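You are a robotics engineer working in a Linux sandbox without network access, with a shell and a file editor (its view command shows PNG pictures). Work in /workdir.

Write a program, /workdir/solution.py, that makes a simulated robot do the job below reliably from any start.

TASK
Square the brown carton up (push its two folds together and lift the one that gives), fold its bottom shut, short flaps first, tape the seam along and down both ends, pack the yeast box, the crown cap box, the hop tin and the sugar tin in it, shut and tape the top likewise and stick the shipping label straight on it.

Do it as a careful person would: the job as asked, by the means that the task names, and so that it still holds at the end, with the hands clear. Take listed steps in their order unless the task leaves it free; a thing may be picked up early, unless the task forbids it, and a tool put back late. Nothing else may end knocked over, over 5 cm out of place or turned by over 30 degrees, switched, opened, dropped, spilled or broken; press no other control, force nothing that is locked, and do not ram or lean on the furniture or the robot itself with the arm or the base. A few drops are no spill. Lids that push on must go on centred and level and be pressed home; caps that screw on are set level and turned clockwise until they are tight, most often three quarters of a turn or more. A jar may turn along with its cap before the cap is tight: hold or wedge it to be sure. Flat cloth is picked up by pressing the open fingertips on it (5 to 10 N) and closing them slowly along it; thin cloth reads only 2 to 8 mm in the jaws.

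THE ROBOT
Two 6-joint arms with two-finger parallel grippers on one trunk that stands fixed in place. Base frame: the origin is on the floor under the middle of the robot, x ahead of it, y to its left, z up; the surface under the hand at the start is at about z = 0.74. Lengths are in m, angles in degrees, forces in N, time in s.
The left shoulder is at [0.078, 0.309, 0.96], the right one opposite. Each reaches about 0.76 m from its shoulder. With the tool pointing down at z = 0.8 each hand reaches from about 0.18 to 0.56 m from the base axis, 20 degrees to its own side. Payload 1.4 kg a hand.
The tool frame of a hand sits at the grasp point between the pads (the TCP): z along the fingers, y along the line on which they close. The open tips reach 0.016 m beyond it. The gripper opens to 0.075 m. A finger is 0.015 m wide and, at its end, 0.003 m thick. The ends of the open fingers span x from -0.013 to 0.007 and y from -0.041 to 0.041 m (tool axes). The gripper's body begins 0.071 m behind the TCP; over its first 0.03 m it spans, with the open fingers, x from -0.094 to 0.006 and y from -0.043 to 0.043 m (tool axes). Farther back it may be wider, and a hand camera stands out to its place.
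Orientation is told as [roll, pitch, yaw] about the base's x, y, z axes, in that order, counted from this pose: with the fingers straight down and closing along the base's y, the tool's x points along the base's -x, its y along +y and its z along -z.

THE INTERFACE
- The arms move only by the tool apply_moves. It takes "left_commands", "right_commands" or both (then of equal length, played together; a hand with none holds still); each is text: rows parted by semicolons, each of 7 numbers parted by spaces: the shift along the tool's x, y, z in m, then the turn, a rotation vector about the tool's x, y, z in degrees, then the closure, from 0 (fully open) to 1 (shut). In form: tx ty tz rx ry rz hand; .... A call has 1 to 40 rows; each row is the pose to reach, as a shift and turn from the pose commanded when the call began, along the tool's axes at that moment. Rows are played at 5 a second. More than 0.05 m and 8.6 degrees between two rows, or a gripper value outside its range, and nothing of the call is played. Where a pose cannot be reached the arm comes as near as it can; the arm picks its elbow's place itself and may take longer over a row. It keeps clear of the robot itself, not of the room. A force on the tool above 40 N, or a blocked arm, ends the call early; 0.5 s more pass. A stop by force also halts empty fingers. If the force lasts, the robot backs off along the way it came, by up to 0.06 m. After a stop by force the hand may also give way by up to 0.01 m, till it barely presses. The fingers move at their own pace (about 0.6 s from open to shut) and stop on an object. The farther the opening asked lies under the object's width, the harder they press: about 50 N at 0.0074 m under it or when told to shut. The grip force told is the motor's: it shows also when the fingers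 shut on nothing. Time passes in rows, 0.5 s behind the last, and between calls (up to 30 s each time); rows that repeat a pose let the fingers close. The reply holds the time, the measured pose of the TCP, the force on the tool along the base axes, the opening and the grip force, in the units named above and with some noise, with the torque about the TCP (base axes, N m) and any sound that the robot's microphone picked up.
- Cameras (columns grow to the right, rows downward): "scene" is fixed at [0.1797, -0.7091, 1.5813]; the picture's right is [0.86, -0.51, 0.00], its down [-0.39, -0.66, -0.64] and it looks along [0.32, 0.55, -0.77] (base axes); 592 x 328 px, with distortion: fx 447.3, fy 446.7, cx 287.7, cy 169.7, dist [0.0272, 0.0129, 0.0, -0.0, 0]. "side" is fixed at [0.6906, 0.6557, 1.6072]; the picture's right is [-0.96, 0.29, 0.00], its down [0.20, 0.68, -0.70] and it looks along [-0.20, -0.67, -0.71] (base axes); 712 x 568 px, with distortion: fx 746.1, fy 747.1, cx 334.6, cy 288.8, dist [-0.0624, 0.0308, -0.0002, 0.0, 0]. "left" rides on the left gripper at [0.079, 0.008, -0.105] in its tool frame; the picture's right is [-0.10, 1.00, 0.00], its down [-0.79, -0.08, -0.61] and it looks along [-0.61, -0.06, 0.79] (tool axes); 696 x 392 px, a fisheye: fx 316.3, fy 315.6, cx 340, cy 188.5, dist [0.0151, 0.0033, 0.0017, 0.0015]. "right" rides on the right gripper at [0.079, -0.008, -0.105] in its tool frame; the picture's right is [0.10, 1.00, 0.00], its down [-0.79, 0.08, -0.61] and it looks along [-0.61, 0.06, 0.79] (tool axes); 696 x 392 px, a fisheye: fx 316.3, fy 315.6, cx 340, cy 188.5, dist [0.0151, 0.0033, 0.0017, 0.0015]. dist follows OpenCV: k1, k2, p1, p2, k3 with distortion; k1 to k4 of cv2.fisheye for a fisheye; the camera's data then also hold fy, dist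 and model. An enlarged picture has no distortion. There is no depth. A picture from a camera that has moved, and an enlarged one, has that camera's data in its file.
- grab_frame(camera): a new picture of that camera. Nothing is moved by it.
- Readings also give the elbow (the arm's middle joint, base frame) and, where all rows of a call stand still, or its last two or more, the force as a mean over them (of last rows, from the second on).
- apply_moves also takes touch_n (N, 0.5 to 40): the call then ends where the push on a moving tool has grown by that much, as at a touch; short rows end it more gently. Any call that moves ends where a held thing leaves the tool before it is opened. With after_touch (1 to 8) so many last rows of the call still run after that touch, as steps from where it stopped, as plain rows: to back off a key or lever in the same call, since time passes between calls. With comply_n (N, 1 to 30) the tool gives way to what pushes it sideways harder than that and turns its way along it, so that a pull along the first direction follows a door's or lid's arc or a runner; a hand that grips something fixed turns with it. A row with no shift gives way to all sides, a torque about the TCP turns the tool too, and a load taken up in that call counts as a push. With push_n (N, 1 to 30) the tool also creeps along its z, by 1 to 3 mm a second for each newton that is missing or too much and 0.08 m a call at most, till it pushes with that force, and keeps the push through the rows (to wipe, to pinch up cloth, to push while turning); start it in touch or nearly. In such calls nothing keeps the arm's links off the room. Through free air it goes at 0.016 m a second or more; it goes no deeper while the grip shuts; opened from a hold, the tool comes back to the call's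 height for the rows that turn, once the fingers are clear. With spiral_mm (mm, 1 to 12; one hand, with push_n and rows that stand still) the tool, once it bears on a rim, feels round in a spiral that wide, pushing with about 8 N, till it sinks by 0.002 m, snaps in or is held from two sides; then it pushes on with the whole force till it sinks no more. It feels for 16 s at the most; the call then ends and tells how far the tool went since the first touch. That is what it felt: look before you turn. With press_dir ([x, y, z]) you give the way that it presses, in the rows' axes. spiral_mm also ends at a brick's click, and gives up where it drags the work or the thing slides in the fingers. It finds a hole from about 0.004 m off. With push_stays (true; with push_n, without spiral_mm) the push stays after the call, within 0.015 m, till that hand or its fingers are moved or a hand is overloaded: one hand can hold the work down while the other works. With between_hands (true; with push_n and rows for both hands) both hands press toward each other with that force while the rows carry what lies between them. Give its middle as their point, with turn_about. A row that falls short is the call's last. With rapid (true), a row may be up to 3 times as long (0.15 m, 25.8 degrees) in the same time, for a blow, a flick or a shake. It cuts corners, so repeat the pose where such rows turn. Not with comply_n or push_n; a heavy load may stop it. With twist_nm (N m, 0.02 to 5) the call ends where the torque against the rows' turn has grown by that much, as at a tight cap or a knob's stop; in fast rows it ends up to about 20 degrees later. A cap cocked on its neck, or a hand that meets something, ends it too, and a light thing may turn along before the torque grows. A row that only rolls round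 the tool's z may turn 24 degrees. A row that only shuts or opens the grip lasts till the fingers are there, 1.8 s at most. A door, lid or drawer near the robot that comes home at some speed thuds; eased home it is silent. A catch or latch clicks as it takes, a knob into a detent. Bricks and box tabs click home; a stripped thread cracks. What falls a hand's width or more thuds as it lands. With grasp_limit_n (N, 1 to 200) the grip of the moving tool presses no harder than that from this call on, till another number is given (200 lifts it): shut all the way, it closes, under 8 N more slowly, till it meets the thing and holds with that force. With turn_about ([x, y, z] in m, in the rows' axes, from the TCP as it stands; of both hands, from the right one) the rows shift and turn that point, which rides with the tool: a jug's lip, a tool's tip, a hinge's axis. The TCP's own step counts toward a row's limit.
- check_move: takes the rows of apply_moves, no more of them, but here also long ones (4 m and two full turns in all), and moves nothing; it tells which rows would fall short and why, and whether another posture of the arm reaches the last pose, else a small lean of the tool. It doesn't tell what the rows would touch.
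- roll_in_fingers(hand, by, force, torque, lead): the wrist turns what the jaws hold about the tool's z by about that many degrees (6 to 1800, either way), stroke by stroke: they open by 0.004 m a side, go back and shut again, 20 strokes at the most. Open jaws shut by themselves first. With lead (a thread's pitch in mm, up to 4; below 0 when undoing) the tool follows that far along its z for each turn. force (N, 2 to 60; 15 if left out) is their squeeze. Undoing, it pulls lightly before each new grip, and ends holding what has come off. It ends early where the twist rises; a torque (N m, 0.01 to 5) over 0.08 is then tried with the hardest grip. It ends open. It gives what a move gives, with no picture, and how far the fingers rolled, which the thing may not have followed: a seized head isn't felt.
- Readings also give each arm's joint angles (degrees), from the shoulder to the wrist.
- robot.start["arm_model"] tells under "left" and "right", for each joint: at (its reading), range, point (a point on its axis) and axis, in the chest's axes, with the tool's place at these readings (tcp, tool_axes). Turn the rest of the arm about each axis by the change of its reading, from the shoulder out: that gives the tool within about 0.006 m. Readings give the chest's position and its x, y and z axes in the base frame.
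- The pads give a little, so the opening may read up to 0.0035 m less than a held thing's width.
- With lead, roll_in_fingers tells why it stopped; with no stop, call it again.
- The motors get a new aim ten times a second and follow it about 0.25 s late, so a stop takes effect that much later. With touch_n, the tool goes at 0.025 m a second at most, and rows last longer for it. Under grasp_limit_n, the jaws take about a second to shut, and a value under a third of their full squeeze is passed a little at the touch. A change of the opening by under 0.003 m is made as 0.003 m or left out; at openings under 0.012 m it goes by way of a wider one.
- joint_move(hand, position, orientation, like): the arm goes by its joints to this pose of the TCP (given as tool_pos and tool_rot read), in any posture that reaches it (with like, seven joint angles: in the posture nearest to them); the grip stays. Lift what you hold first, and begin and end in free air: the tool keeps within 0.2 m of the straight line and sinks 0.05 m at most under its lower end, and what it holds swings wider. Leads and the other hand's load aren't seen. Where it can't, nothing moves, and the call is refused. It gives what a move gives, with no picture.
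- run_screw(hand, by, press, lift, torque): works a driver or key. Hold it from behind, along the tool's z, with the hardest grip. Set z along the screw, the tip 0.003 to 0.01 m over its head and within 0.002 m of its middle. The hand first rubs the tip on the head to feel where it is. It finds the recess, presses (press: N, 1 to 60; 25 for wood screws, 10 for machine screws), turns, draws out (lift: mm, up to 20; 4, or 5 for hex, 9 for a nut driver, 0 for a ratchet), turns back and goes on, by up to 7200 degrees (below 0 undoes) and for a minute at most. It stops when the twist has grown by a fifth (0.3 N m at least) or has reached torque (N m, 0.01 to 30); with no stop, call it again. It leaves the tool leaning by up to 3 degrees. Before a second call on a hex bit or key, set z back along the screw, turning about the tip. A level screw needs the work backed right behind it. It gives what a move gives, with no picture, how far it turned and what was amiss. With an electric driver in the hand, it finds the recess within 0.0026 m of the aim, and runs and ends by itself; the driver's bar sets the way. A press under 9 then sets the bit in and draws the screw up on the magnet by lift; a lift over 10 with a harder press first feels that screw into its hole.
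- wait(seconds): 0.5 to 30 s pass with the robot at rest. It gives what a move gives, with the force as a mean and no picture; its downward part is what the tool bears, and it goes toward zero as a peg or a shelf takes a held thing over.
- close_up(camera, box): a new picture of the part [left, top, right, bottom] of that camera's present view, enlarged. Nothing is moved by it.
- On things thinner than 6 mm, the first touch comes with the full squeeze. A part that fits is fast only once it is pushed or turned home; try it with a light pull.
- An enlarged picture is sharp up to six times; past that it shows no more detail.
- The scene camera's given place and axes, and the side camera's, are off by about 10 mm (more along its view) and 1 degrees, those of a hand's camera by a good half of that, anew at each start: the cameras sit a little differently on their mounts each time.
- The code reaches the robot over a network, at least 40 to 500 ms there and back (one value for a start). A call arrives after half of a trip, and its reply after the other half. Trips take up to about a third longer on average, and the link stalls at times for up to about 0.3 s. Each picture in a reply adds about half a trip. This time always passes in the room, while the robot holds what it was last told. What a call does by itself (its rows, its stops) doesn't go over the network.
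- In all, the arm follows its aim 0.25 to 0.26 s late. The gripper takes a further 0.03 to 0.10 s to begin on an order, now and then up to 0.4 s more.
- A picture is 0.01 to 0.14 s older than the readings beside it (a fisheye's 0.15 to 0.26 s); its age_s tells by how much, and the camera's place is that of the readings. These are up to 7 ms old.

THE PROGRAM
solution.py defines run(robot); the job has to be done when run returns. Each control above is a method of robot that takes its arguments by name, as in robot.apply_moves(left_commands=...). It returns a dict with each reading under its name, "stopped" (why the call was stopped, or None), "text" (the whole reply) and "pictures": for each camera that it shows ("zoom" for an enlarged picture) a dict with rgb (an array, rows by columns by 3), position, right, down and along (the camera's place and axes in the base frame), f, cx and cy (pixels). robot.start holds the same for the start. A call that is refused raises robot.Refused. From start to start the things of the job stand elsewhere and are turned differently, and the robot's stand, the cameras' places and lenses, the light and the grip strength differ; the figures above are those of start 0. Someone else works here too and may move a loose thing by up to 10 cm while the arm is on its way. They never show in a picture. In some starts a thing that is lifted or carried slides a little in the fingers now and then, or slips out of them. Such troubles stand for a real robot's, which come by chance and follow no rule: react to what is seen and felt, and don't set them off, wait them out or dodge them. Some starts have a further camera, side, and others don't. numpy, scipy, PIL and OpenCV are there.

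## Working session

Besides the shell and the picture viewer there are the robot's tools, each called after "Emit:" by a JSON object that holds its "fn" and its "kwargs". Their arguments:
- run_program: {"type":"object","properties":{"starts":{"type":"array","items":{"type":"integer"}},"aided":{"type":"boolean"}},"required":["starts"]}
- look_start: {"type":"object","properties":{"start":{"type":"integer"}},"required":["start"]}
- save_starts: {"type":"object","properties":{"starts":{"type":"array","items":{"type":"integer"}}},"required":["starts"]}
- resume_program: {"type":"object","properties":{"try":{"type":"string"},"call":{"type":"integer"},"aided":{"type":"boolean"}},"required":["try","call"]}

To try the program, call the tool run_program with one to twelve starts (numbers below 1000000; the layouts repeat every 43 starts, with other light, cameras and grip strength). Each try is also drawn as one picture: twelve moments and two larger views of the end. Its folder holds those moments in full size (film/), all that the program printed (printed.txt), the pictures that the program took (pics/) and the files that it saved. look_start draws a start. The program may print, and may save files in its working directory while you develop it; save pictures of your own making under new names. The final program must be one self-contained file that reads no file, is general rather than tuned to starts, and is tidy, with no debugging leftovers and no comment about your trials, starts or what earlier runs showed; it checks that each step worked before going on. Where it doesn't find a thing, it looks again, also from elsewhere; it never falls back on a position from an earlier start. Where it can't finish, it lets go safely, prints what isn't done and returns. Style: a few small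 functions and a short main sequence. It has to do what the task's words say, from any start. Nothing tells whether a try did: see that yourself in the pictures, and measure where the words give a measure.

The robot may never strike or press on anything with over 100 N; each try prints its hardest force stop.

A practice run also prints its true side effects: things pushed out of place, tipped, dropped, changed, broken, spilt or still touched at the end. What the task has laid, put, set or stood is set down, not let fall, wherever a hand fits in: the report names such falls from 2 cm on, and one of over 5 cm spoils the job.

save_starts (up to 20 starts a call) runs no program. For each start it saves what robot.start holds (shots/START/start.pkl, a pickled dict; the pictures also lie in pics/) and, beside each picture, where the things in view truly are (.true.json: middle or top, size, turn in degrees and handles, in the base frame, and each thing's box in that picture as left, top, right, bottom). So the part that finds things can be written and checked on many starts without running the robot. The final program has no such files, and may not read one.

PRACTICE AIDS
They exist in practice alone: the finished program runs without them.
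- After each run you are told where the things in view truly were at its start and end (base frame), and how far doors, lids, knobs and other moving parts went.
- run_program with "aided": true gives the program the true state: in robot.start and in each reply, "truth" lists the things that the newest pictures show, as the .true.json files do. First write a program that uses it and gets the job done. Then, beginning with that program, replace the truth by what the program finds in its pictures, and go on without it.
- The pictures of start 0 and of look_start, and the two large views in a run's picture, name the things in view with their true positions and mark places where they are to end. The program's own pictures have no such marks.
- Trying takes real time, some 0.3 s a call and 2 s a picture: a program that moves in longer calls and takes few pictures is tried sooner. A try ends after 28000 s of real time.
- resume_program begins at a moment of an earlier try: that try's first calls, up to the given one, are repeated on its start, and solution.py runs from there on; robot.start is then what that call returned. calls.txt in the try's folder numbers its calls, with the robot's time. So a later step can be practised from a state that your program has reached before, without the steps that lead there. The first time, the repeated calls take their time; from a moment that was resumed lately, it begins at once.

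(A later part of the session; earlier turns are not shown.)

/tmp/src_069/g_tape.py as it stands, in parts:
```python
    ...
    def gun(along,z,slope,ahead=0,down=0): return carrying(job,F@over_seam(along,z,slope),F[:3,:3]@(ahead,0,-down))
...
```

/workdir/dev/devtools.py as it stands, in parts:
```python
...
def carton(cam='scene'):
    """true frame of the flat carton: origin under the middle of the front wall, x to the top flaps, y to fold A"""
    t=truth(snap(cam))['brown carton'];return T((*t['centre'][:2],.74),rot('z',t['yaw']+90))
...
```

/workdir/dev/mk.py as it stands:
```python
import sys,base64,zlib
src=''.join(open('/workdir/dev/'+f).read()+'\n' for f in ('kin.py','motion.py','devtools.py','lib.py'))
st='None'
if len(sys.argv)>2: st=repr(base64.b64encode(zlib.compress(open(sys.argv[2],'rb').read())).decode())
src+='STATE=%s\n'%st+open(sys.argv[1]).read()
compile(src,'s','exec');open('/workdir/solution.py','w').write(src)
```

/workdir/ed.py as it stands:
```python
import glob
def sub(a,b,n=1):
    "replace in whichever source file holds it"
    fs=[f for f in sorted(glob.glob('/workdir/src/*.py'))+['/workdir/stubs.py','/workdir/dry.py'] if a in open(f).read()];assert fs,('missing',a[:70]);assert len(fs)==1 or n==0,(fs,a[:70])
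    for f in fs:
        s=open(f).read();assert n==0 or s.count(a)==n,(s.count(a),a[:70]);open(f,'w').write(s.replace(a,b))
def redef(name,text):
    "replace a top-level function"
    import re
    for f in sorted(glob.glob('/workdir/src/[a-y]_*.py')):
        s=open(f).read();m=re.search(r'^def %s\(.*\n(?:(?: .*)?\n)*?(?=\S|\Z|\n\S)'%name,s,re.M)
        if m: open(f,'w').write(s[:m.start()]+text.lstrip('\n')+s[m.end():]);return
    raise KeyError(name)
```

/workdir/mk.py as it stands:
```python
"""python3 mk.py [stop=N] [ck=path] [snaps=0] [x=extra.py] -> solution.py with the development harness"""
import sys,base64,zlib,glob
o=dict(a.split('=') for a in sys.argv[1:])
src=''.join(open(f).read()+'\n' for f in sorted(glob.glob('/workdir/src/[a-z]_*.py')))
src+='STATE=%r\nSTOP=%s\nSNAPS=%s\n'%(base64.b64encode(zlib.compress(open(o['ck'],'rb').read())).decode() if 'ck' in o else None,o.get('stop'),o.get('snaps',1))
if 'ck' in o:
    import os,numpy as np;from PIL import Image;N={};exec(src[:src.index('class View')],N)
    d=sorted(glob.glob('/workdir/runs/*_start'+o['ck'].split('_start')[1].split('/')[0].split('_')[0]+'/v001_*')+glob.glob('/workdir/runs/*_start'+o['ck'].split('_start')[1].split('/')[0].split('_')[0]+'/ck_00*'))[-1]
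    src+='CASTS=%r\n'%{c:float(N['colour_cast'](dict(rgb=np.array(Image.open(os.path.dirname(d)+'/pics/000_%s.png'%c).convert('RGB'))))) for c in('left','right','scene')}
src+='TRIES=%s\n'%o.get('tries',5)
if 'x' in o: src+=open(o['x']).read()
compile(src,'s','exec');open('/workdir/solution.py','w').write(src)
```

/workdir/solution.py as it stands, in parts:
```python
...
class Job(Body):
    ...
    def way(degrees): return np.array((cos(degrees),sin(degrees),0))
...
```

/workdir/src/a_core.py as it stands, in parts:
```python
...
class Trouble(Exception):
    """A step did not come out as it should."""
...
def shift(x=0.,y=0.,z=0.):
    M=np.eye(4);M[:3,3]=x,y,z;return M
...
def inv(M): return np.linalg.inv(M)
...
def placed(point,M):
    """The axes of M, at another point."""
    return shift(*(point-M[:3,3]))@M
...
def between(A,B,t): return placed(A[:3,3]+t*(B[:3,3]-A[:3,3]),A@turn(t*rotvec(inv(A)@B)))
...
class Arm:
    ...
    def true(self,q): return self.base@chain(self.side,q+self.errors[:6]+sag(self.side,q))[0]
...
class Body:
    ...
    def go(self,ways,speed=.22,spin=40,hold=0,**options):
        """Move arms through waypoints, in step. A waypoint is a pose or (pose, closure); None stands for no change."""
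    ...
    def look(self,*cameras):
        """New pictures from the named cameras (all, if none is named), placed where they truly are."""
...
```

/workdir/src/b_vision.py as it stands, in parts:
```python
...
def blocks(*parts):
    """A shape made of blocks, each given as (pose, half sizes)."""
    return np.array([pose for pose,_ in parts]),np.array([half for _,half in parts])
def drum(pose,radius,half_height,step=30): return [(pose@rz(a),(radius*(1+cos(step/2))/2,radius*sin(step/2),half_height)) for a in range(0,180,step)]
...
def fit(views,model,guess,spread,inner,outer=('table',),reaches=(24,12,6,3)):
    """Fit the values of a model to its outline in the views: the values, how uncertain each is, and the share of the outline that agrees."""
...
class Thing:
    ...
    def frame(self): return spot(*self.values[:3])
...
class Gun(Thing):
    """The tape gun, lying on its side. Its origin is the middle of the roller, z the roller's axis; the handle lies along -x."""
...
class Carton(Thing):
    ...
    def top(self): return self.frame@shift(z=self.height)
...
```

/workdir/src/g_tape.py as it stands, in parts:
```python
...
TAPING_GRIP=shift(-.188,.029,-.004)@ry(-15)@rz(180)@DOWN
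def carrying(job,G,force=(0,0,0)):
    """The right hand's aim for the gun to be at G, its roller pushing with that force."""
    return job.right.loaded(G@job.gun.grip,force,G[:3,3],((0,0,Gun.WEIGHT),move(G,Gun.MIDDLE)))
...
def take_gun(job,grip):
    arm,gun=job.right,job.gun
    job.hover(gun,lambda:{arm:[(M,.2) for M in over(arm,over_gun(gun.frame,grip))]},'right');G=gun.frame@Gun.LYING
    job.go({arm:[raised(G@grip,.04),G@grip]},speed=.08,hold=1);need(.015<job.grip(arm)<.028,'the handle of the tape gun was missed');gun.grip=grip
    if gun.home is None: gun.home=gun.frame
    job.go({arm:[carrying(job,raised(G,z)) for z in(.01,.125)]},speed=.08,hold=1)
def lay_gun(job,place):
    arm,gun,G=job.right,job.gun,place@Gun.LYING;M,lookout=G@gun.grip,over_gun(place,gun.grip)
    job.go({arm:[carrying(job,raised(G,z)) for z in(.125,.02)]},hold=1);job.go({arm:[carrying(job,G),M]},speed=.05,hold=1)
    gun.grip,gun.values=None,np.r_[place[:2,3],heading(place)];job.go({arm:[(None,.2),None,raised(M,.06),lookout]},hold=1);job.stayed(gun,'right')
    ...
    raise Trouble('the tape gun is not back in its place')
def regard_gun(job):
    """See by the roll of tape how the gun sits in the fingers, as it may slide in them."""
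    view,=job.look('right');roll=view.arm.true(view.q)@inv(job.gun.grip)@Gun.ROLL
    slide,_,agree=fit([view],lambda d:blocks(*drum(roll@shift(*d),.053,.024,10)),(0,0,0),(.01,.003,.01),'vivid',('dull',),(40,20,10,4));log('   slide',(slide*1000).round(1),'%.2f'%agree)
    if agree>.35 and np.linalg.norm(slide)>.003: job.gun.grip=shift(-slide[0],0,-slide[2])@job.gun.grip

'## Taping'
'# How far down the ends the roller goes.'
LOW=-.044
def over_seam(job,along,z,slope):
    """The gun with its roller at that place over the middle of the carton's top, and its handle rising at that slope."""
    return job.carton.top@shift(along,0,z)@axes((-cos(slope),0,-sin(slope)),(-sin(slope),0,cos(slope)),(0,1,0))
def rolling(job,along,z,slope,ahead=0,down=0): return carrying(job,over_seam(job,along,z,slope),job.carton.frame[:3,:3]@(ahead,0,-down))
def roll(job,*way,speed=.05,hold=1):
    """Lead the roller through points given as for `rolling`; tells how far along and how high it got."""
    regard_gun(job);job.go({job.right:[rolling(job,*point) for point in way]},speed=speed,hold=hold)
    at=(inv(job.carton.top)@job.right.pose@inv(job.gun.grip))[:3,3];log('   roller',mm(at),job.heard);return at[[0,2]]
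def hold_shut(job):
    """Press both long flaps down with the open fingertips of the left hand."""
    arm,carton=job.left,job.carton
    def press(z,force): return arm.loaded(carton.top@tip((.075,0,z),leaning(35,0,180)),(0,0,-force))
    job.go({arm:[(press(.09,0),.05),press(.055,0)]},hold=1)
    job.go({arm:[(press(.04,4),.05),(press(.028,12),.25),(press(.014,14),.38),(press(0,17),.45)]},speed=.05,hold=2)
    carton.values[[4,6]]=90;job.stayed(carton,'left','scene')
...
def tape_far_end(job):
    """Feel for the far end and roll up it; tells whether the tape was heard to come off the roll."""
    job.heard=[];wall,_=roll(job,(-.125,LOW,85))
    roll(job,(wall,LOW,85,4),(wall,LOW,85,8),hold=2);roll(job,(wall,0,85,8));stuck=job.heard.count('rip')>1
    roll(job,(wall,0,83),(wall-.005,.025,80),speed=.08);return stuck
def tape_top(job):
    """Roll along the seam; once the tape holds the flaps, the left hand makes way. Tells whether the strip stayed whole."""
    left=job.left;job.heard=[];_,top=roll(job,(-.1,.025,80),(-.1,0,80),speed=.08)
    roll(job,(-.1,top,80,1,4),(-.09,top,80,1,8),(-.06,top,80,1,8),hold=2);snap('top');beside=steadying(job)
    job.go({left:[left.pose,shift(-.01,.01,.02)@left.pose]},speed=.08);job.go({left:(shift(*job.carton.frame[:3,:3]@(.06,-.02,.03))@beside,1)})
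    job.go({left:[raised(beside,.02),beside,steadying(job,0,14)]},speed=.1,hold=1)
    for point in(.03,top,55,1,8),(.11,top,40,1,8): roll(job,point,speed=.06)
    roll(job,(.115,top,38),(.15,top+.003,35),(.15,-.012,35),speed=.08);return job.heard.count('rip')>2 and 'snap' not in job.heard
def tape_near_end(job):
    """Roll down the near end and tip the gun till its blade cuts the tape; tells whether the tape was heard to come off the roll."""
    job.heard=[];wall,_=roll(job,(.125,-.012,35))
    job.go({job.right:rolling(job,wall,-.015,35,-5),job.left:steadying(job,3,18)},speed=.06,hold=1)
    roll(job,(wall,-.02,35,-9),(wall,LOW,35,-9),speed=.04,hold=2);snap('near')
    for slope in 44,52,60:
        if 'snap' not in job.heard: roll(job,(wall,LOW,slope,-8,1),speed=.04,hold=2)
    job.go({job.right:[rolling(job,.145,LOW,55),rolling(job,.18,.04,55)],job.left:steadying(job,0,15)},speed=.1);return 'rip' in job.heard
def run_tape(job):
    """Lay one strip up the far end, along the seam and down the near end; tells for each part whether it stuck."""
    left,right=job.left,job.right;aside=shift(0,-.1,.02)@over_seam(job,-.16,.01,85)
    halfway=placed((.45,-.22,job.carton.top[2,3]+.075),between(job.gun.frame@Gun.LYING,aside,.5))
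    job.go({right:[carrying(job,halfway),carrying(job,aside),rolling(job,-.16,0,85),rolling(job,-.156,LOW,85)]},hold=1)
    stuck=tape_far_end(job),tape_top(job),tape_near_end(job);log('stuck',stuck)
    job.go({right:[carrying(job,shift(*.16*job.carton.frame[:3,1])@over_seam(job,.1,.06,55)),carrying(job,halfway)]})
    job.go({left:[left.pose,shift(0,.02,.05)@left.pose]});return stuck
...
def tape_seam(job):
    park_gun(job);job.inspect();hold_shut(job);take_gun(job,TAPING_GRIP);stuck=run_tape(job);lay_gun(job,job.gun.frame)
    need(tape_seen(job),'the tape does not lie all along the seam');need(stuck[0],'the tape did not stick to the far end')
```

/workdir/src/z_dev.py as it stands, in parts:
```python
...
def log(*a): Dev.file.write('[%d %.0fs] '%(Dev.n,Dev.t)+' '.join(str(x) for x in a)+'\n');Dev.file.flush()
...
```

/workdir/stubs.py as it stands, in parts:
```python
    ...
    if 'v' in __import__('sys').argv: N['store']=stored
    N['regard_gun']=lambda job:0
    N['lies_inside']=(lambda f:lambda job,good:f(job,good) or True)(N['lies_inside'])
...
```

```bash
cd /workdir && cat > /tmp/e.py <<'E'
from ed import *
redef('regard_gun','''def regard_gun(job):
    """See by the roll of tape how the gun sits in the fingers, as it may slide in them; tells whether it still sits straight."""
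    view,=job.look('right');roll=view.arm.true(view.q)@inv(job.gun.grip)@Gun.ROLL
    slide,_,agree=fit([view],lambda d:blocks(*drum(roll@shift(*d),.053,.024,10)),(0,0,0),(.01,.003,.01),'vivid',('dull',),(40,20,10,4));log('   slide',(slide*1000).round(1),'%.2f'%agree)
    if agree>.35 and np.linalg.norm(slide)>.003: job.gun.grip=shift(-slide[0],0,-slide[2])@job.gun.grip
    return agree>.35
''')
redef('run_tape','''def way_to_seam(job):
    """Poses of the gun on the way from where it lies to beside the far end of the seam."""
    aside=shift(0,-.1,.02)@over_seam(job,-.16,.01,85)
    return placed((.45,-.22,job.carton.top[2,3]+.075),between(job.gun.frame@Gun.LYING,aside,.5)),aside
def bring_gun(job):
    """Carry the gun behind the far end of the carton; if it has turned in the fingers on the way, lay it down and take it anew."""
    for _ in range(4):
        take_gun(job,TAPING_GRIP);way=[carrying(job,G) for G in way_to_seam(job)]+[rolling(job,-.16,0,85),rolling(job,-.156,LOW,85)]
        job.go({job.right:way},hold=1)
        if regard_gun(job): return
        job.go({job.right:way[::-1]});lay_gun(job,job.gun.frame)
    raise Trouble('the tape gun does not stay straight in the fingers')
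def run_tape(job):
    """Lay one strip up the far end, along the seam and down the near end; tells for each part whether it stuck."""
    left,right=job.left,job.right;stuck=tape_far_end(job),tape_top(job),tape_near_end(job);log('stuck',stuck)
    job.go({right:[carrying(job,shift(*.16*job.carton.frame[:3,1])@over_seam(job,.1,.06,55)),carrying(job,way_to_seam(job)[0])]})
    job.go({left:[left.pose,shift(0,.02,.05)@left.pose]});return stuck
''')
sub("hold_shut(job);take_gun(job,TAPING_GRIP);stuck=","hold_shut(job);bring_gun(job);stuck=")
E
python3 - < /tmp/e.py && cat stubs.py | head -60 && python3 mk.py && python3 dry.py 12,17 | tail; grep -n "stuck\|TROUBLE" runs/070_start74/log.txt
```

```text
N['need']=lambda c,w:c or not any(k in str(w) for k in('no room','no way')) or warn(w,-1)
def obstacles(job,W):
    if not job.table or N['Dev'].i<1: return {}
    o={'card':tuple(a[:1] for a in job.clutter()),'feeder':job.label.feeder()}
    if job.carton.stance is not N['FLAT'] and 'fold_' not in N['Dev'].step: o['carton']=job.carton.shape(job.carton.values)
    if job.gun.grip is None: o['gun']=job.gun.shape(job.gun.values)
    o.update({g.name:g.shape(g.values) for g in job.goods if g in job.loose})
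    return o
N['obstacles']=obstacles
if not LOOK:
    class V:
        def __init__(s,picture,cast,pose,arm=None,q=None): s.pose,s.arm,s.q=pose,arm,q
        def see(s,c,p): return np.zeros(len(p))
    N['View']=V
    def calibrate(job,views,carton): carton.values=np.r_[W['flat'],2,0,0,0,0];return 1
    def find(thing,views,table=None):
        if thing.values is None: thing.values=np.array(W[thing.name.replace('tape ','')],float)
        return True
    N['Thing'].find=find;N.update(calibrate=calibrate,table_edges=lambda v:N['Table'](*np.subtract(W['edges'],.01)))
    grip=N['Body'].grip
    def fake_grip(job,arm,limit=200):
        grip(job,arm,limit);return .051 if limit==20 else .02 if N['Dev'].step in('tape_seam','return_gun') else .008
    N['Body'].grip=fake_grip
    rake=N['rake']
    def counted(job,good): warn('rake '+good.name,1);rake(job,good)
    N['rake']=counted
    store=N['store']
    def stored(job,good):
        store(job,good);warn('store '+good.name[:5],'%d,%d,%d'%(*good.values[:2]*100,good.values[2]))
    if 'v' in __import__('sys').argv: N['store']=stored
    N['regard_gun']=lambda job:0
    N['lies_inside']=(lambda f:lambda job,good:f(job,good) or True)(N['lies_inside'])
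    N['tape_seen']=(lambda f:lambda job:f(job) or True)(N['tape_seen'])
    N['label_turn']=(lambda it:lambda job,place:next(it))(iter([None,0,0,0]))
Not done: taping the bottom, turning the carton over, opening the long top flaps out, packing, folding the short top flaps, folding the long top flaps, taping the top, putting the tape gun back, sticking the label on
start 12: 517 calls 1189 s 2square right table 0| 3splay_ left clamp -5| 6tape_s left carton -14
Not done: taping the bottom, turning the carton over, opening the long top flaps out, packing, folding the short top flaps, folding the long top flaps, taping the top, putting the tape gun back, sticking the label on
start 17: 517 calls 1142 s 2square right table 0| 6tape_s left carton -14| 6tape_s right clamp -7
245:[234 461s] stuck (True, True, True)
486:[449 874s] stuck (False, False, False)
497:[460 897s] TROUBLE the tape does not lie all along the seam
563:[525 1012s] stuck (True, True, True)
```

```bash
cd /workdir && sed -i "s/N\['regard_gun'\]=lambda job:0/N['regard_gun']=lambda job:1/" stubs.py && python3 mk.py && python3 dry.py 12,17,2,5 | tail
```

```text
start 12: 411 calls 782 s 2square right table 0| 3splay_ left clamp -5| 6tape_s left carton -14| 7turn_o left clamp -4| 7turn_o right clamp -5| 9pack left carton 0| 12tape_s left carton -16| 12tape_s gun-carton 5
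start 17: 412 calls 788 s 2square right table 0| 6tape_s left carton -14| 7turn_o left clamp -6| 7turn_o right clamp -5| 7turn_o left beam 4| 7turn_o left carton -14| 9pack left carton 0| 12tape_s left carton -16| 12tape_s gun-carton 5| 14stick_ right clamp -4
start 2: 419 calls 791 s 2square right table 0| 6tape_s left carton -14| 7turn_o left clamp -6| 7turn_o right clamp -5| 7turn_o left beam 4| 7turn_o left carton -12| 9pack left carton 0| 12tape_s left carton -16| 12tape_s gun-carton 5
start 5: 428 calls 814 s 2square right table 0| 3splay_ left clamp -8| 6tape_s left carton -14| 7turn_o left clamp -4| 7turn_o right clamp -5| 7turn_o left carton -13| 9pack left carton 0| 12tape_s left carton -16| 12tape_s gun-carton 5
```

Emit:
{"fn": "run_program", "kwargs": {"starts": [60,61,62,64,65,66,69,72,76,77,80,81], "aided": true}}

```text
start 60: the program did not end by itself; ended at 29985 s after 33825 calls; force stops 0; side effects: none; picture: runs/073_start60/film.png
truly, at the start (base frame, m): brown carton middle [0.504, 0.02, 0.742], turned -93.0 degrees; yeast box middle [0.342, 0.17, 0.755], turned 38.0 degrees; brown carton inside top [0.46, 0.022, 0.828], turned -93.0 degrees; crown cap box middle [0.439, 0.327, 0.76], turned 108.0 degrees; hop tin middle [0.34, 0.302, 0.76], turned -53.0 degrees; sugar tin middle [0.549, 0.269, 0.759], turned 16.0 degrees; shipping label middle [0.686, -0.395, 0.815], turned -62.0 degrees; brown carton left bottom flap middle [0.416, 0.059, 0.749], turned to 0.0 degrees (shut 90.0, open 0.0); brown carton back bottom flap middle [0.402, -0.145, 0.752], turned to 0.0 degrees (shut 90.0, open 0.0); brown carton front bottom flap middle [0.411, 0.025, 0.742], turned to 0.0 degrees (shut 90.0, open 0.0); brown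 carton left wall middle [0.506, 0.055, 0.749], turned to 2.0 degrees (shut 90.0, open 0.0); brown carton back wall middle [0.496, -0.15, 0.752], turned to 178.0 degrees (shut 90.0, open 0.0); brown carton left top flap middle [0.596, 0.05, 0.749], turned to 0.0 degrees (shut 90.0, open 0.0); brown carton front top flap middle [0.598, 0.015, 0.742], turned to 0.0 degrees (shut 90.0, open 0.0); brown carton back top flap middle [0.589, -0.155, 0.752], turned to 0.0 degrees (shut 90.0, open 0.0)
truly, at the end (base frame, m): brown carton middle [0.428, -0.089, 0.863], turned 87.0 degrees; yeast box middle [0.298, 0.42, 0.755], turned 0.0 degrees; brown carton inside top [0.477, -0.005, 0.867], turned 87.0 degrees; crown cap box middle [0.439, 0.327, 0.76], turned 108.0 degrees; hop tin middle [0.34, 0.302, 0.76], turned -53.0 degrees; sugar tin middle [0.549, 0.269, 0.759], turned 16.0 degrees; shipping label middle [0.686, -0.395, 0.815], turned -62.0 degrees; brown carton front top flap middle [0.335, -0.084, 0.863], turned to 0.9 degrees (shut 90.0, open 0.0); brown carton left top flap middle [0.343, -0.002, 0.985], turned to 0.0 degrees (shut 90.0, open 0.0); brown carton left wall middle [0.432, -0.007, 0.985], turned to 87.8 degrees (shut 90.0, open 0.0); brown carton back top flap middle [0.343, 0.089, 0.864], turned to 0.2 degrees (shut 90.0, open 0.0); brown carton right top flap middle [0.343, 0.007, 0.743], turned to 1.1 degrees (shut 90.0, open 0.0); brown carton front bottom flap middle [0.481, -0.048, 0.865], turned to 90.3 degrees (shut 90.0, open 0.0); brown carton left bottom flap middle [0.477, -0.009, 0.942], turned to 93.5 degrees (shut 90.0, open 0.0); brown carton back wall middle [0.437, 0.085, 0.864], turned to 92.2 degrees (shut 90.0, open 0.0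); brown carton back bottom flap middle [0.485, 0.039, 0.862], turned to 90.3 degrees (shut 90.0, open 0.0)
truly, parts that move: brown carton left bottom flap turns from 90 (shut) to 0 (open) degrees: 0 at the start, -5.5 to 157.2 on the way, 93.5 at the end; brown carton back bottom flap turns from 90 (shut) to 0 (open) degrees: 0 at the start, -35.4 to 90.4 on the way, 90.3 at the end; brown carton front bottom flap turns from 90 (shut) to 0 (open) degrees: 0 at the start, -35 to 90.4 on the way, 90.3 at the end; brown carton left wall turns from 90 (shut) to 0 (open) degrees: 2 at the start, 2 to 131.5 on the way, 87.8 at the end; brown carton back wall turns from 90 (shut) to 0 (open) degrees: 178 at the start, 48.5 to 178 on the way, 92.2 at the end; brown carton left top flap turns from 90 (shut) to 0 (open) degrees: 0 at the start, 0 to 0 on the way, 0 at the end; brown carton front top flap turns from 90 (shut) to 0 (open) degrees: 0 at the start, -0.3 to 2 on the way, 0.9 at the end; brown carton back top flap turns from 90 (shut) to 0 (open) degrees: 0 at the start, -0.6 to 1.1 on the way, 0.2 at the end

start 61: the program ran to its end; ended at 1000 s after 519 calls; force stops 0; side effects: none; picture: runs/073_start61/film.png
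truly, at the start (base frame, m): brown carton middle [0.351, -0.079, 0.742], turned -78.0 degrees; yeast box middle [0.256, 0.288, 0.755], turned 87.0 degrees; brown carton inside top [0.307, -0.088, 0.828], turned -78.0 degrees; crown cap box middle [0.598, 0.292, 0.76], turned -174.0 degrees; hop tin middle [0.556, 0.133, 0.76], turned 170.0 degrees; sugar tin middle [0.368, 0.163, 0.759], turned 48.0 degrees; shipping label middle [0.675, -0.421, 0.815], turned -70.0 degrees; brown carton back wall middle [0.385, -0.246, 0.752], turned to 178.0 degrees (shut 90.0, open 0.0); brown carton back bottom flap middle [0.293, -0.264, 0.752], turned to 0.0 degrees (shut 90.0, open 0.0); brown carton back top flap middle [0.477, -0.227, 0.752], turned to 0.0 degrees (shut 90.0, open 0.0); brown carton left wall middle [0.344, -0.045, 0.749], turned to 2.0 degrees (shut 90.0, open 0.0); brown carton front bottom flap middle [0.259, -0.098, 0.742], turned to 0.0 degrees (shut 90.0, open 0.0); brown carton left bottom flap middle [0.256, -0.063, 0.749], turned to 0.0 degrees (shut 90.0, open 0.0); brown carton front top flap middle [0.443, -0.061, 0.742], turned to 0.0 degrees (shut 90.0, open 0.0); brown carton left top flap middle [0.432, -0.027, 0.749], turned to 0.0 degrees (shut 90.0, open 0.0); red tape gun middle [0.399, -0.548, 0.769], turned 5.0 degrees
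truly, at the end (base frame, m): brown carton middle [0.452, 0.105, 0.792], turned -16.0 degrees; yeast box middle [0.428, -0.015, 0.761], turned 165.0 degrees; brown carton inside top [0.428, 0.022, 0.748], turned -16.0 degrees; crown cap box middle [0.443, 0.047, 0.765], turned 164.0 degrees; hop tin middle [0.423, -0.014, 0.795], turned 154.0 degrees; sugar tin middle [0.44, 0.05, 0.804], turned 32.0 degrees; shipping label middle [0.448, 0.06, 0.845], turned -108.0 degrees; brown carton left top flap middle [0.355, 0.044, 0.835], turned to 95.3 degrees (shut 90.0, open 0.0); brown carton front top flap middle [0.44, 0.063, 0.843], turned to 90.4 degrees (shut 90.0, open 0.0); brown carton left wall middle [0.314, 0.055, 0.792], turned to 87.7 degrees (shut 90.0, open 0.0); brown carton back top flap middle [0.421, -0.022, 0.843], turned to 90.2 degrees (shut 90.0, open 0.0); brown carton back wall middle [0.409, -0.064, 0.792], turned to 92.3 degrees (shut 90.0, open 0.0); brown carton left bottom flap middle [0.356, 0.044, 0.747], turned to 91.5 degrees (shut 90.0, open 0.0); brown carton right top flap middle [0.506, -0.003, 0.835], turned to 95.1 degrees (shut 90.0, open 0.0); brown carton front bottom flap middle [0.44, 0.063, 0.742], turned to 90.0 degrees (shut 90.0, open 0.0); brown carton back bottom flap middle [0.421, -0.022, 0.742], turned to 90.0 degrees (shut 90.0, open 0.0)
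truly, parts that move: brown carton back wall turns from 90 (shut) to 0 (open) degrees: 178 at the start, 48.9 to 178 on the way, 92.3 at the end; brown carton back bottom flap turns from 90 (shut) to 0 (open) degrees: 0 at the start, -35.9 to 90.4 on the way, 90 at the end; brown carton back top flap turns from 90 (shut) to 0 (open) degrees: 0 at the start, -34.2 to 90.5 on the way, 90.2 at the end; brown carton left wall turns from 90 (shut) to 0 (open) degrees: 2 at the start, 2 to 131.1 on the way, 87.7 at the end; brown carton front bottom flap turns from 90 (shut) to 0 (open) degrees: 0 at the start, -31.9 to 90.4 on the way, 90 at the end; brown carton left bottom flap turns from 90 (shut) to 0 (open) degrees: 0 at the start, -5.4 to 157.7 on the way, 91.5 at the end; brown carton front top flap turns from 90 (shut) to 0 (open) degrees: 0 at the start, -36.5 to 90.4 on the way, 90.4 at the end; brown carton left top flap turns from 90 (shut) to 0 (open) degrees: 0 at the start, 0 to 157.2 on the way, 95.3 at the end

start 62: the program ran to its end; ended at 1120 s after 598 calls; force stops 0; side effects: none; picture: runs/073_start62/film.png
truly, at the start (base frame, m): brown carton middle [0.472, -0.078, 0.742], turned -104.0 degrees; yeast box middle [0.504, 0.289, 0.755], turned 128.0 degrees; brown carton inside top [0.429, -0.067, 0.828], turned -104.0 degrees; crown cap box middle [0.314, 0.154, 0.76], turned -167.0 degrees; hop tin middle [0.582, 0.176, 0.76], turned -32.0 degrees; sugar tin middle [0.432, 0.138, 0.759], turned 139.0 degrees; shipping label middle [0.653, -0.437, 0.815], turned -71.0 degrees; red tape gun middle [0.449, -0.548, 0.769], turned 5.0 degrees; brown carton right bottom flap middle [0.334, -0.254, 0.745], turned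 to -0.0 degrees (shut 90.0, open 0.0); brown carton right wall middle [0.421, -0.276, 0.745], turned to 2.0 degrees (shut 90.0, open 0.0); brown carton back bottom flap middle [0.339, -0.219, 0.752], turned to 0.0 degrees (shut 90.0, open 0.0); brown carton back wall middle [0.43, -0.242, 0.752], turned to 178.0 degrees (shut 90.0, open 0.0); brown carton right top flap middle [0.508, -0.299, 0.745], turned to -0.0 degrees (shut 90.0, open 0.0); spacer tube middle [0.38, -0.795, 0.805], turned -90.0 degrees; brown carton back top flap middle [0.521, -0.266, 0.752], turned to 0.0 degrees (shut 90.0, open 0.0); spacer tube middle [0.435, -0.795, 0.805], turned -90.0 degrees
truly, at the end (base frame, m): brown carton middle [0.447, 0.102, 0.792], turned -17.0 degrees; yeast box middle [0.423, -0.018, 0.761], turned 163.0 degrees; brown carton inside top [0.422, 0.019, 0.748], turned -17.0 degrees; crown cap box middle [0.436, 0.043, 0.765], turned 164.0 degrees; hop tin middle [0.417, -0.013, 0.795], turned -47.0 degrees; sugar tin middle [0.434, 0.048, 0.804], turned 122.0 degrees; shipping label middle [0.442, 0.058, 0.845], turned -108.0 degrees; brown carton left top flap middle [0.35, 0.042, 0.835], turned to 95.4 degrees (shut 90.0, open 0.0); brown carton front top flap middle [0.434, 0.061, 0.843], turned to 90.2 degrees (shut 90.0, open 0.0); brown carton left wall middle [0.308, 0.052, 0.792], turned to 87.8 degrees (shut 90.0, open 0.0); brown carton back top flap middle [0.416, -0.025, 0.843], turned to 90.1 degrees (shut 90.0, open 0.0); brown carton back wall middle [0.404, -0.066, 0.792], turned to 92.2 degrees (shut 90.0, open 0.0); brown carton left bottom flap middle [0.35, 0.042, 0.747], turned to 91.3 degrees (shut 90.0, open 0.0); brown carton right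 top flap middle [0.5, -0.006, 0.835], turned to 95.1 degrees (shut 90.0, open 0.0); brown carton front bottom flap middle [0.434, 0.061, 0.742], turned to 90.0 degrees (shut 90.0, open 0.0); brown carton back bottom flap middle [0.416, -0.025, 0.742], turned to 90.0 degrees (shut 90.0, open 0.0)
truly, parts that move: brown carton right bottom flap turns from 90 (shut) to 0 (open) degrees: -0 at the start, -2.1 to 156.9 on the way, 89.7 at the end; brown carton right wall turns from 90 (shut) to 0 (open) degrees: 2 at the start, 2 to 132.2 on the way, 87.8 at the end; brown carton back bottom flap turns from 90 (shut) to 0 (open) degrees: 0 at the start, -38.1 to 90.4 on the way, 90 at the end; brown carton back wall turns from 90 (shut) to 0 (open) degrees: 178 at the start, 47.8 to 178 on the way, 92.2 at the end; brown carton right top flap turns from 90 (shut) to 0 (open) degrees: -0 at the start, -1.5 to 156.7 on the way, 95.1 at the end; brown carton back top flap turns from 90 (shut) to 0 (open) degrees: 0 at the start, -34.5 to 90.5 on the way, 90.1 at the end; brown carton front bottom flap turns from 90 (shut) to 0 (open) degrees: 0 at the start, -35 to 90.4 on the way, 90 at the end; brown carton left bottom flap turns from 90 (shut) to 0 (open) degrees: 0 at the start, -5.6 to 157.6 on the way, 91.3 at the end

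start 64: the program ran to its end; ended at 817 s after 436 calls; force stops 0; side effects: none; picture: runs/073_start64/film.png
truly, at the start (base frame, m): brown carton middle [0.344, -0.054, 0.742], turned -84.0 degrees; yeast box middle [0.265, 0.137, 0.755], turned -76.0 degrees; brown carton inside top [0.3, -0.059, 0.828], turned -84.0 degrees; crown cap box middle [0.263, 0.255, 0.76], turned -56.0 degrees; hop tin middle [0.399, 0.129, 0.76], turned 43.0 degrees; sugar tin middle [0.554, 0.0, 0.759], turned 102.0 degrees; shipping label middle [0.655, -0.464, 0.815], turned -102.0 degrees; brown carton back wall middle [0.363, -0.223, 0.752], turned to 178.0 degrees (shut 90.0, open 0.0); brown carton left wall middle [0.34, -0.019, 0.749], turned to 2.0 degrees (shut 90.0, open 0.0); brown carton front bottom flap middle [0.251, -0.064, 0.742], turned to 0.0 degrees (shut 90.0, open 0.0); brown carton back bottom flap middle [0.269, -0.233, 0.752], turned to 0.0 degrees (shut 90.0, open 0.0); brown carton left bottom flap middle [0.251, -0.029, 0.749], turned to 0.0 degrees (shut 90.0, open 0.0); brown carton right wall middle [0.367, -0.258, 0.745], turned to 2.0 degrees (shut 90.0, open 0.0); brown carton left top flap middle [0.43, -0.009, 0.749], turned to 0.0 degrees (shut 90.0, open 0.0); brown carton right bottom flap middle [0.277, -0.268, 0.745], turned to -0.0 degrees (shut 90.0, open 0.0); brown carton front top flap middle [0.437, -0.044, 0.742], turned to 0.0 degrees (shut 90.0, open 0.0)
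truly, at the end (base frame, m): brown carton middle [0.441, -0.031, 0.792], turned -93.0 degrees; yeast box middle [0.322, -0.032, 0.762], turned -92.0 degrees; brown carton inside top [0.354, -0.027, 0.748], turned -93.0 degrees; crown cap box middle [0.263, 0.255, 0.76], turned -56.0 degrees; hop tin middle [0.463, 0.316, 0.76], turned 43.0 degrees; sugar tin middle [0.369, 0.24, 0.759], turned 102.0 degrees; shipping label middle [0.655, -0.464, 0.815], turned -102.0 degrees; brown carton right top flap middle [0.349, -0.153, 0.882], turned to -1.1 degrees (shut 90.0, open 0.0); brown carton left top flap middle [0.359, 0.092, 0.882], turned to 0.0 degrees (shut 90.0, open 0.0); brown carton back top flap middle [0.256, -0.029, 0.885], turned to -14.7 degrees (shut 90.0, open 0.0); brown carton right wall middle [0.348, -0.152, 0.792], turned to 87.8 degrees (shut 90.0, open 0.0); brown carton left wall middle [0.359, 0.092, 0.792], turned to 87.8 degrees (shut 90.0, open 0.0); brown carton front top flap middle [0.454, -0.031, 0.884], turned to -17.5 degrees (shut 90.0, open 0.0); brown carton right bottom flap middle [0.349, -0.109, 0.746], turned to 90.0 degrees (shut 90.0, open 0.0); brown carton back wall middle [0.267, -0.029, 0.792], turned to 92.2 degrees (shut 90.0, open 0.0); brown carton left bottom flap middle [0.359, 0.049, 0.746], turned to 90.0 degrees (shut 90.0, open 0.0)
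truly, parts that move: brown carton back wall turns from 90 (shut) to 0 (open) degrees: 178 at the start, 48.5 to 178 on the way, 92.2 at the end; brown carton left wall turns from 90 (shut) to 0 (open) degrees: 2 at the start, 2 to 131.5 on the way, 87.8 at the end; brown carton front bottom flap turns from 90 (shut) to 0 (open) degrees: 0 at the start, -34.6 to 90.4 on the way, 90.2 at the end; brown carton back bottom flap turns from 90 (shut) to 0 (open) degrees: 0 at the start, -39.4 to 90.4 on the way, 90.2 at the end; brown carton left bottom flap turns from 90 (shut) to 0 (open) degrees: 0 at the start, -4.7 to 157.3 on the way, 90 at the end; brown carton right wall turns from 90 (shut) to 0 (open) degrees: 2 at the start, 2 to 131.5 on the way, 87.8 at the end; brown carton left top flap turns from 90 (shut) to 0 (open) degrees: 0 at the start, 0 to 0 on the way, 0 at the end; brown carton right bottom flap turns from 90 (shut) to 0 (open) degrees: -0 at the start, -3.3 to 157.7 on the way, 90 at the end
Not done: packing, folding the short top flaps, folding the long top flaps, taping the top, putting the tape gun back, sticking the label on

start 65: the program ran to its end; ended at 985 s after 535 calls; force stops 0; side effects: none; picture: runs/073_start65/film.png
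truly, at the start (base frame, m): brown carton middle [0.38, 0.025, 0.742], turned -90.0 degrees; yeast box middle [0.558, 0.309, 0.755], turned 76.0 degrees; brown carton inside top [0.335, 0.025, 0.828], turned -90.0 degrees; crown cap box middle [0.577, 0.178, 0.76], turned -73.0 degrees; hop tin middle [0.375, 0.195, 0.76], turned -26.0 degrees; sugar tin middle [0.232, 0.279, 0.759], turned 95.0 degrees; shipping label middle [0.565, -0.33, 0.815], turned -90.0 degrees; brown carton back bottom flap middle [0.286, -0.145, 0.752], turned to 0.0 degrees (shut 90.0, open 0.0); brown carton front bottom flap middle [0.286, 0.025, 0.742], turned to 0.0 degrees (shut 90.0, open 0.0); brown carton left bottom flap middle [0.29, 0.06, 0.749], turned to 0.0 degrees (shut 90.0, open 0.0); brown carton back wall middle [0.38, -0.145, 0.752], turned to 178.0 degrees (shut 90.0, open 0.0); brown carton left wall middle [0.38, 0.06, 0.749], turned to 2.0 degrees (shut 90.0, open 0.0); brown carton back top flap middle [0.474, -0.145, 0.752], turned to 0.0 degrees (shut 90.0, open 0.0); brown carton front top flap middle [0.474, 0.025, 0.742], turned to 0.0 degrees (shut 90.0, open 0.0); brown carton left top flap middle [0.47, 0.06, 0.749], turned to 0.0 degrees (shut 90.0, open 0.0)
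truly, at the end (base frame, m): brown carton middle [0.441, 0.106, 0.792], turned -16.0 degrees; yeast box middle [0.415, -0.014, 0.762], turned 166.0 degrees; brown carton inside top [0.418, 0.022, 0.748], turned -16.0 degrees; crown cap box middle [0.433, 0.049, 0.767], turned -16.0 degrees; hop tin middle [0.413, -0.012, 0.797], turned -72.0 degrees; sugar tin middle [0.431, 0.051, 0.806], turned 84.0 degrees; shipping label middle [0.44, 0.058, 0.845], turned -108.0 degrees; brown carton left top flap middle [0.346, 0.044, 0.835], turned to 95.3 degrees (shut 90.0, open 0.0); brown carton front top flap middle [0.43, 0.064, 0.843], turned to 90.4 degrees (shut 90.0, open 0.0); brown carton left wall middle [0.304, 0.054, 0.792], turned to 87.8 degrees (shut 90.0, open 0.0); brown carton back top flap middle [0.413, -0.022, 0.843], turned to 90.2 degrees (shut 90.0, open 0.0); brown carton back wall middle [0.401, -0.063, 0.792], turned to 92.2 degrees (shut 90.0, open 0.0); red tape gun middle [0.396, -0.45, 0.769], turned 5.0 degrees; brown carton left bottom flap middle [0.346, 0.044, 0.745], turned to 89.7 degrees (shut 90.0, open 0.0); brown carton front bottom flap middle [0.43, 0.064, 0.742], turned to 90.0 degrees (shut 90.0, open 0.0); brown carton right top flap middle [0.497, -0.001, 0.835], turned to 95.0 degrees (shut 90.0, open 0.0)
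truly, parts that move: brown carton back bottom flap turns from 90 (shut) to 0 (open) degrees: 0 at the start, -36.5 to 90.4 on the way, 90 at the end; brown carton front bottom flap turns from 90 (shut) to 0 (open) degrees: 0 at the start, -32.2 to 90.4 on the way, 90 at the end; brown carton left bottom flap turns from 90 (shut) to 0 (open) degrees: 0 at the start, -5.5 to 157.1 on the way, 89.7 at the end; brown carton back wall turns from 90 (shut) to 0 (open) degrees: 178 at the start, 48.6 to 178 on the way, 92.2 at the end; brown carton left wall turns from 90 (shut) to 0 (open) degrees: 2 at the start, 2 to 131.4 on the way, 87.8 at the end; brown carton back top flap turns from 90 (shut) to 0 (open) degrees: 0 at the start, -34.8 to 90.4 on the way, 90.2 at the end; brown carton front top flap turns from 90 (shut) to 0 (open) degrees: 0 at the start, -35.7 to 90.4 on the way, 90.4 at the end; brown carton left top flap turns from 90 (shut) to 0 (open) degrees: 0 at the start, 0 to 157.2 on the way, 95.3 at the end

start 66: the program ran to its end; ended at 942 s after 513 calls; force stops 0; side effects: none; picture: runs/073_start66/film.png
truly, at the start (base frame, m): brown carton middle [0.405, 0.035, 0.742], turned -102.0 degrees; yeast box middle [0.583, 0.193, 0.755], turned 4.0 degrees; brown carton inside top [0.361, 0.044, 0.828], turned -102.0 degrees; crown cap box middle [0.448, 0.435, 0.76], turned -103.0 degrees; hop tin middle [0.389, 0.283, 0.76], turned 148.0 degrees; sugar tin middle [0.481, 0.227, 0.759], turned -162.0 degrees; shipping label middle [0.646, -0.356, 0.815], turned -74.0 degrees; brown carton back bottom flap middle [0.279, -0.113, 0.752], turned to 0.0 degrees (shut 90.0, open 0.0); brown carton back wall middle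 [0.371, -0.132, 0.752], turned to 178.0 degrees (shut 90.0, open 0.0); brown carton front bottom flap middle [0.313, 0.054, 0.742], turned to 0.0 degrees (shut 90.0, open 0.0); brown carton right wall middle [0.364, -0.166, 0.745], turned to 2.0 degrees (shut 90.0, open 0.0); brown carton left bottom flap middle [0.324, 0.087, 0.749], turned to 0.0 degrees (shut 90.0, open 0.0); brown carton left wall middle [0.412, 0.069, 0.749], turned to 2.0 degrees (shut 90.0, open 0.0); brown carton back top flap middle [0.463, -0.15, 0.752], turned to 0.0 degrees (shut 90.0, open 0.0); brown carton right top flap middle [0.452, -0.184, 0.745], turned to -0.0 degrees (shut 90.0, open 0.0); brown carton front top flap middle [0.497, 0.016, 0.742], turned to 0.0 degrees (shut 90.0, open 0.0)
truly, at the end (base frame, m): brown carton middle [0.449, 0.11, 0.792], turned -16.0 degrees; yeast box middle [0.424, -0.01, 0.762], turned -14.0 degrees; crown cap box middle [0.437, 0.054, 0.767], turned 164.0 degrees; hop tin middle [0.418, -0.007, 0.797], turned 132.0 degrees; sugar tin middle [0.438, 0.054, 0.806], turned 138.0 degrees; shipping label middle [0.443, 0.065, 0.845], turned -108.0 degrees; brown carton left top flap middle [0.353, 0.049, 0.835], turned to 95.0 degrees (shut 90.0, open 0.0); brown carton front top flap middle [0.437, 0.069, 0.843], turned to 90.4 degrees (shut 90.0, open 0.0); brown carton left wall middle [0.311, 0.059, 0.792], turned to 87.7 degrees (shut 90.0, open 0.0); brown carton back top flap middle [0.42, -0.017, 0.843], turned to 90.2 degrees (shut 90.0, open 0.0); brown carton back wall middle [0.408, -0.058, 0.792], turned to 92.3 degrees (shut 90.0, open 0.0); brown carton left bottom flap middle [0.353, 0.049, 0.745], turned to 89.7 degrees (shut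 90.0, open 0.0); red tape gun middle [0.446, -0.451, 0.769], turned 5.0 degrees; brown carton front bottom flap middle [0.437, 0.069, 0.742], turned to 90.0 degrees (shut 90.0, open 0.0); brown carton right top flap middle [0.504, 0.003, 0.835], turned to 95.1 degrees (shut 90.0, open 0.0); brown carton back bottom flap middle [0.42, -0.017, 0.742], turned to 90.0 degrees (shut 90.0, open 0.0)
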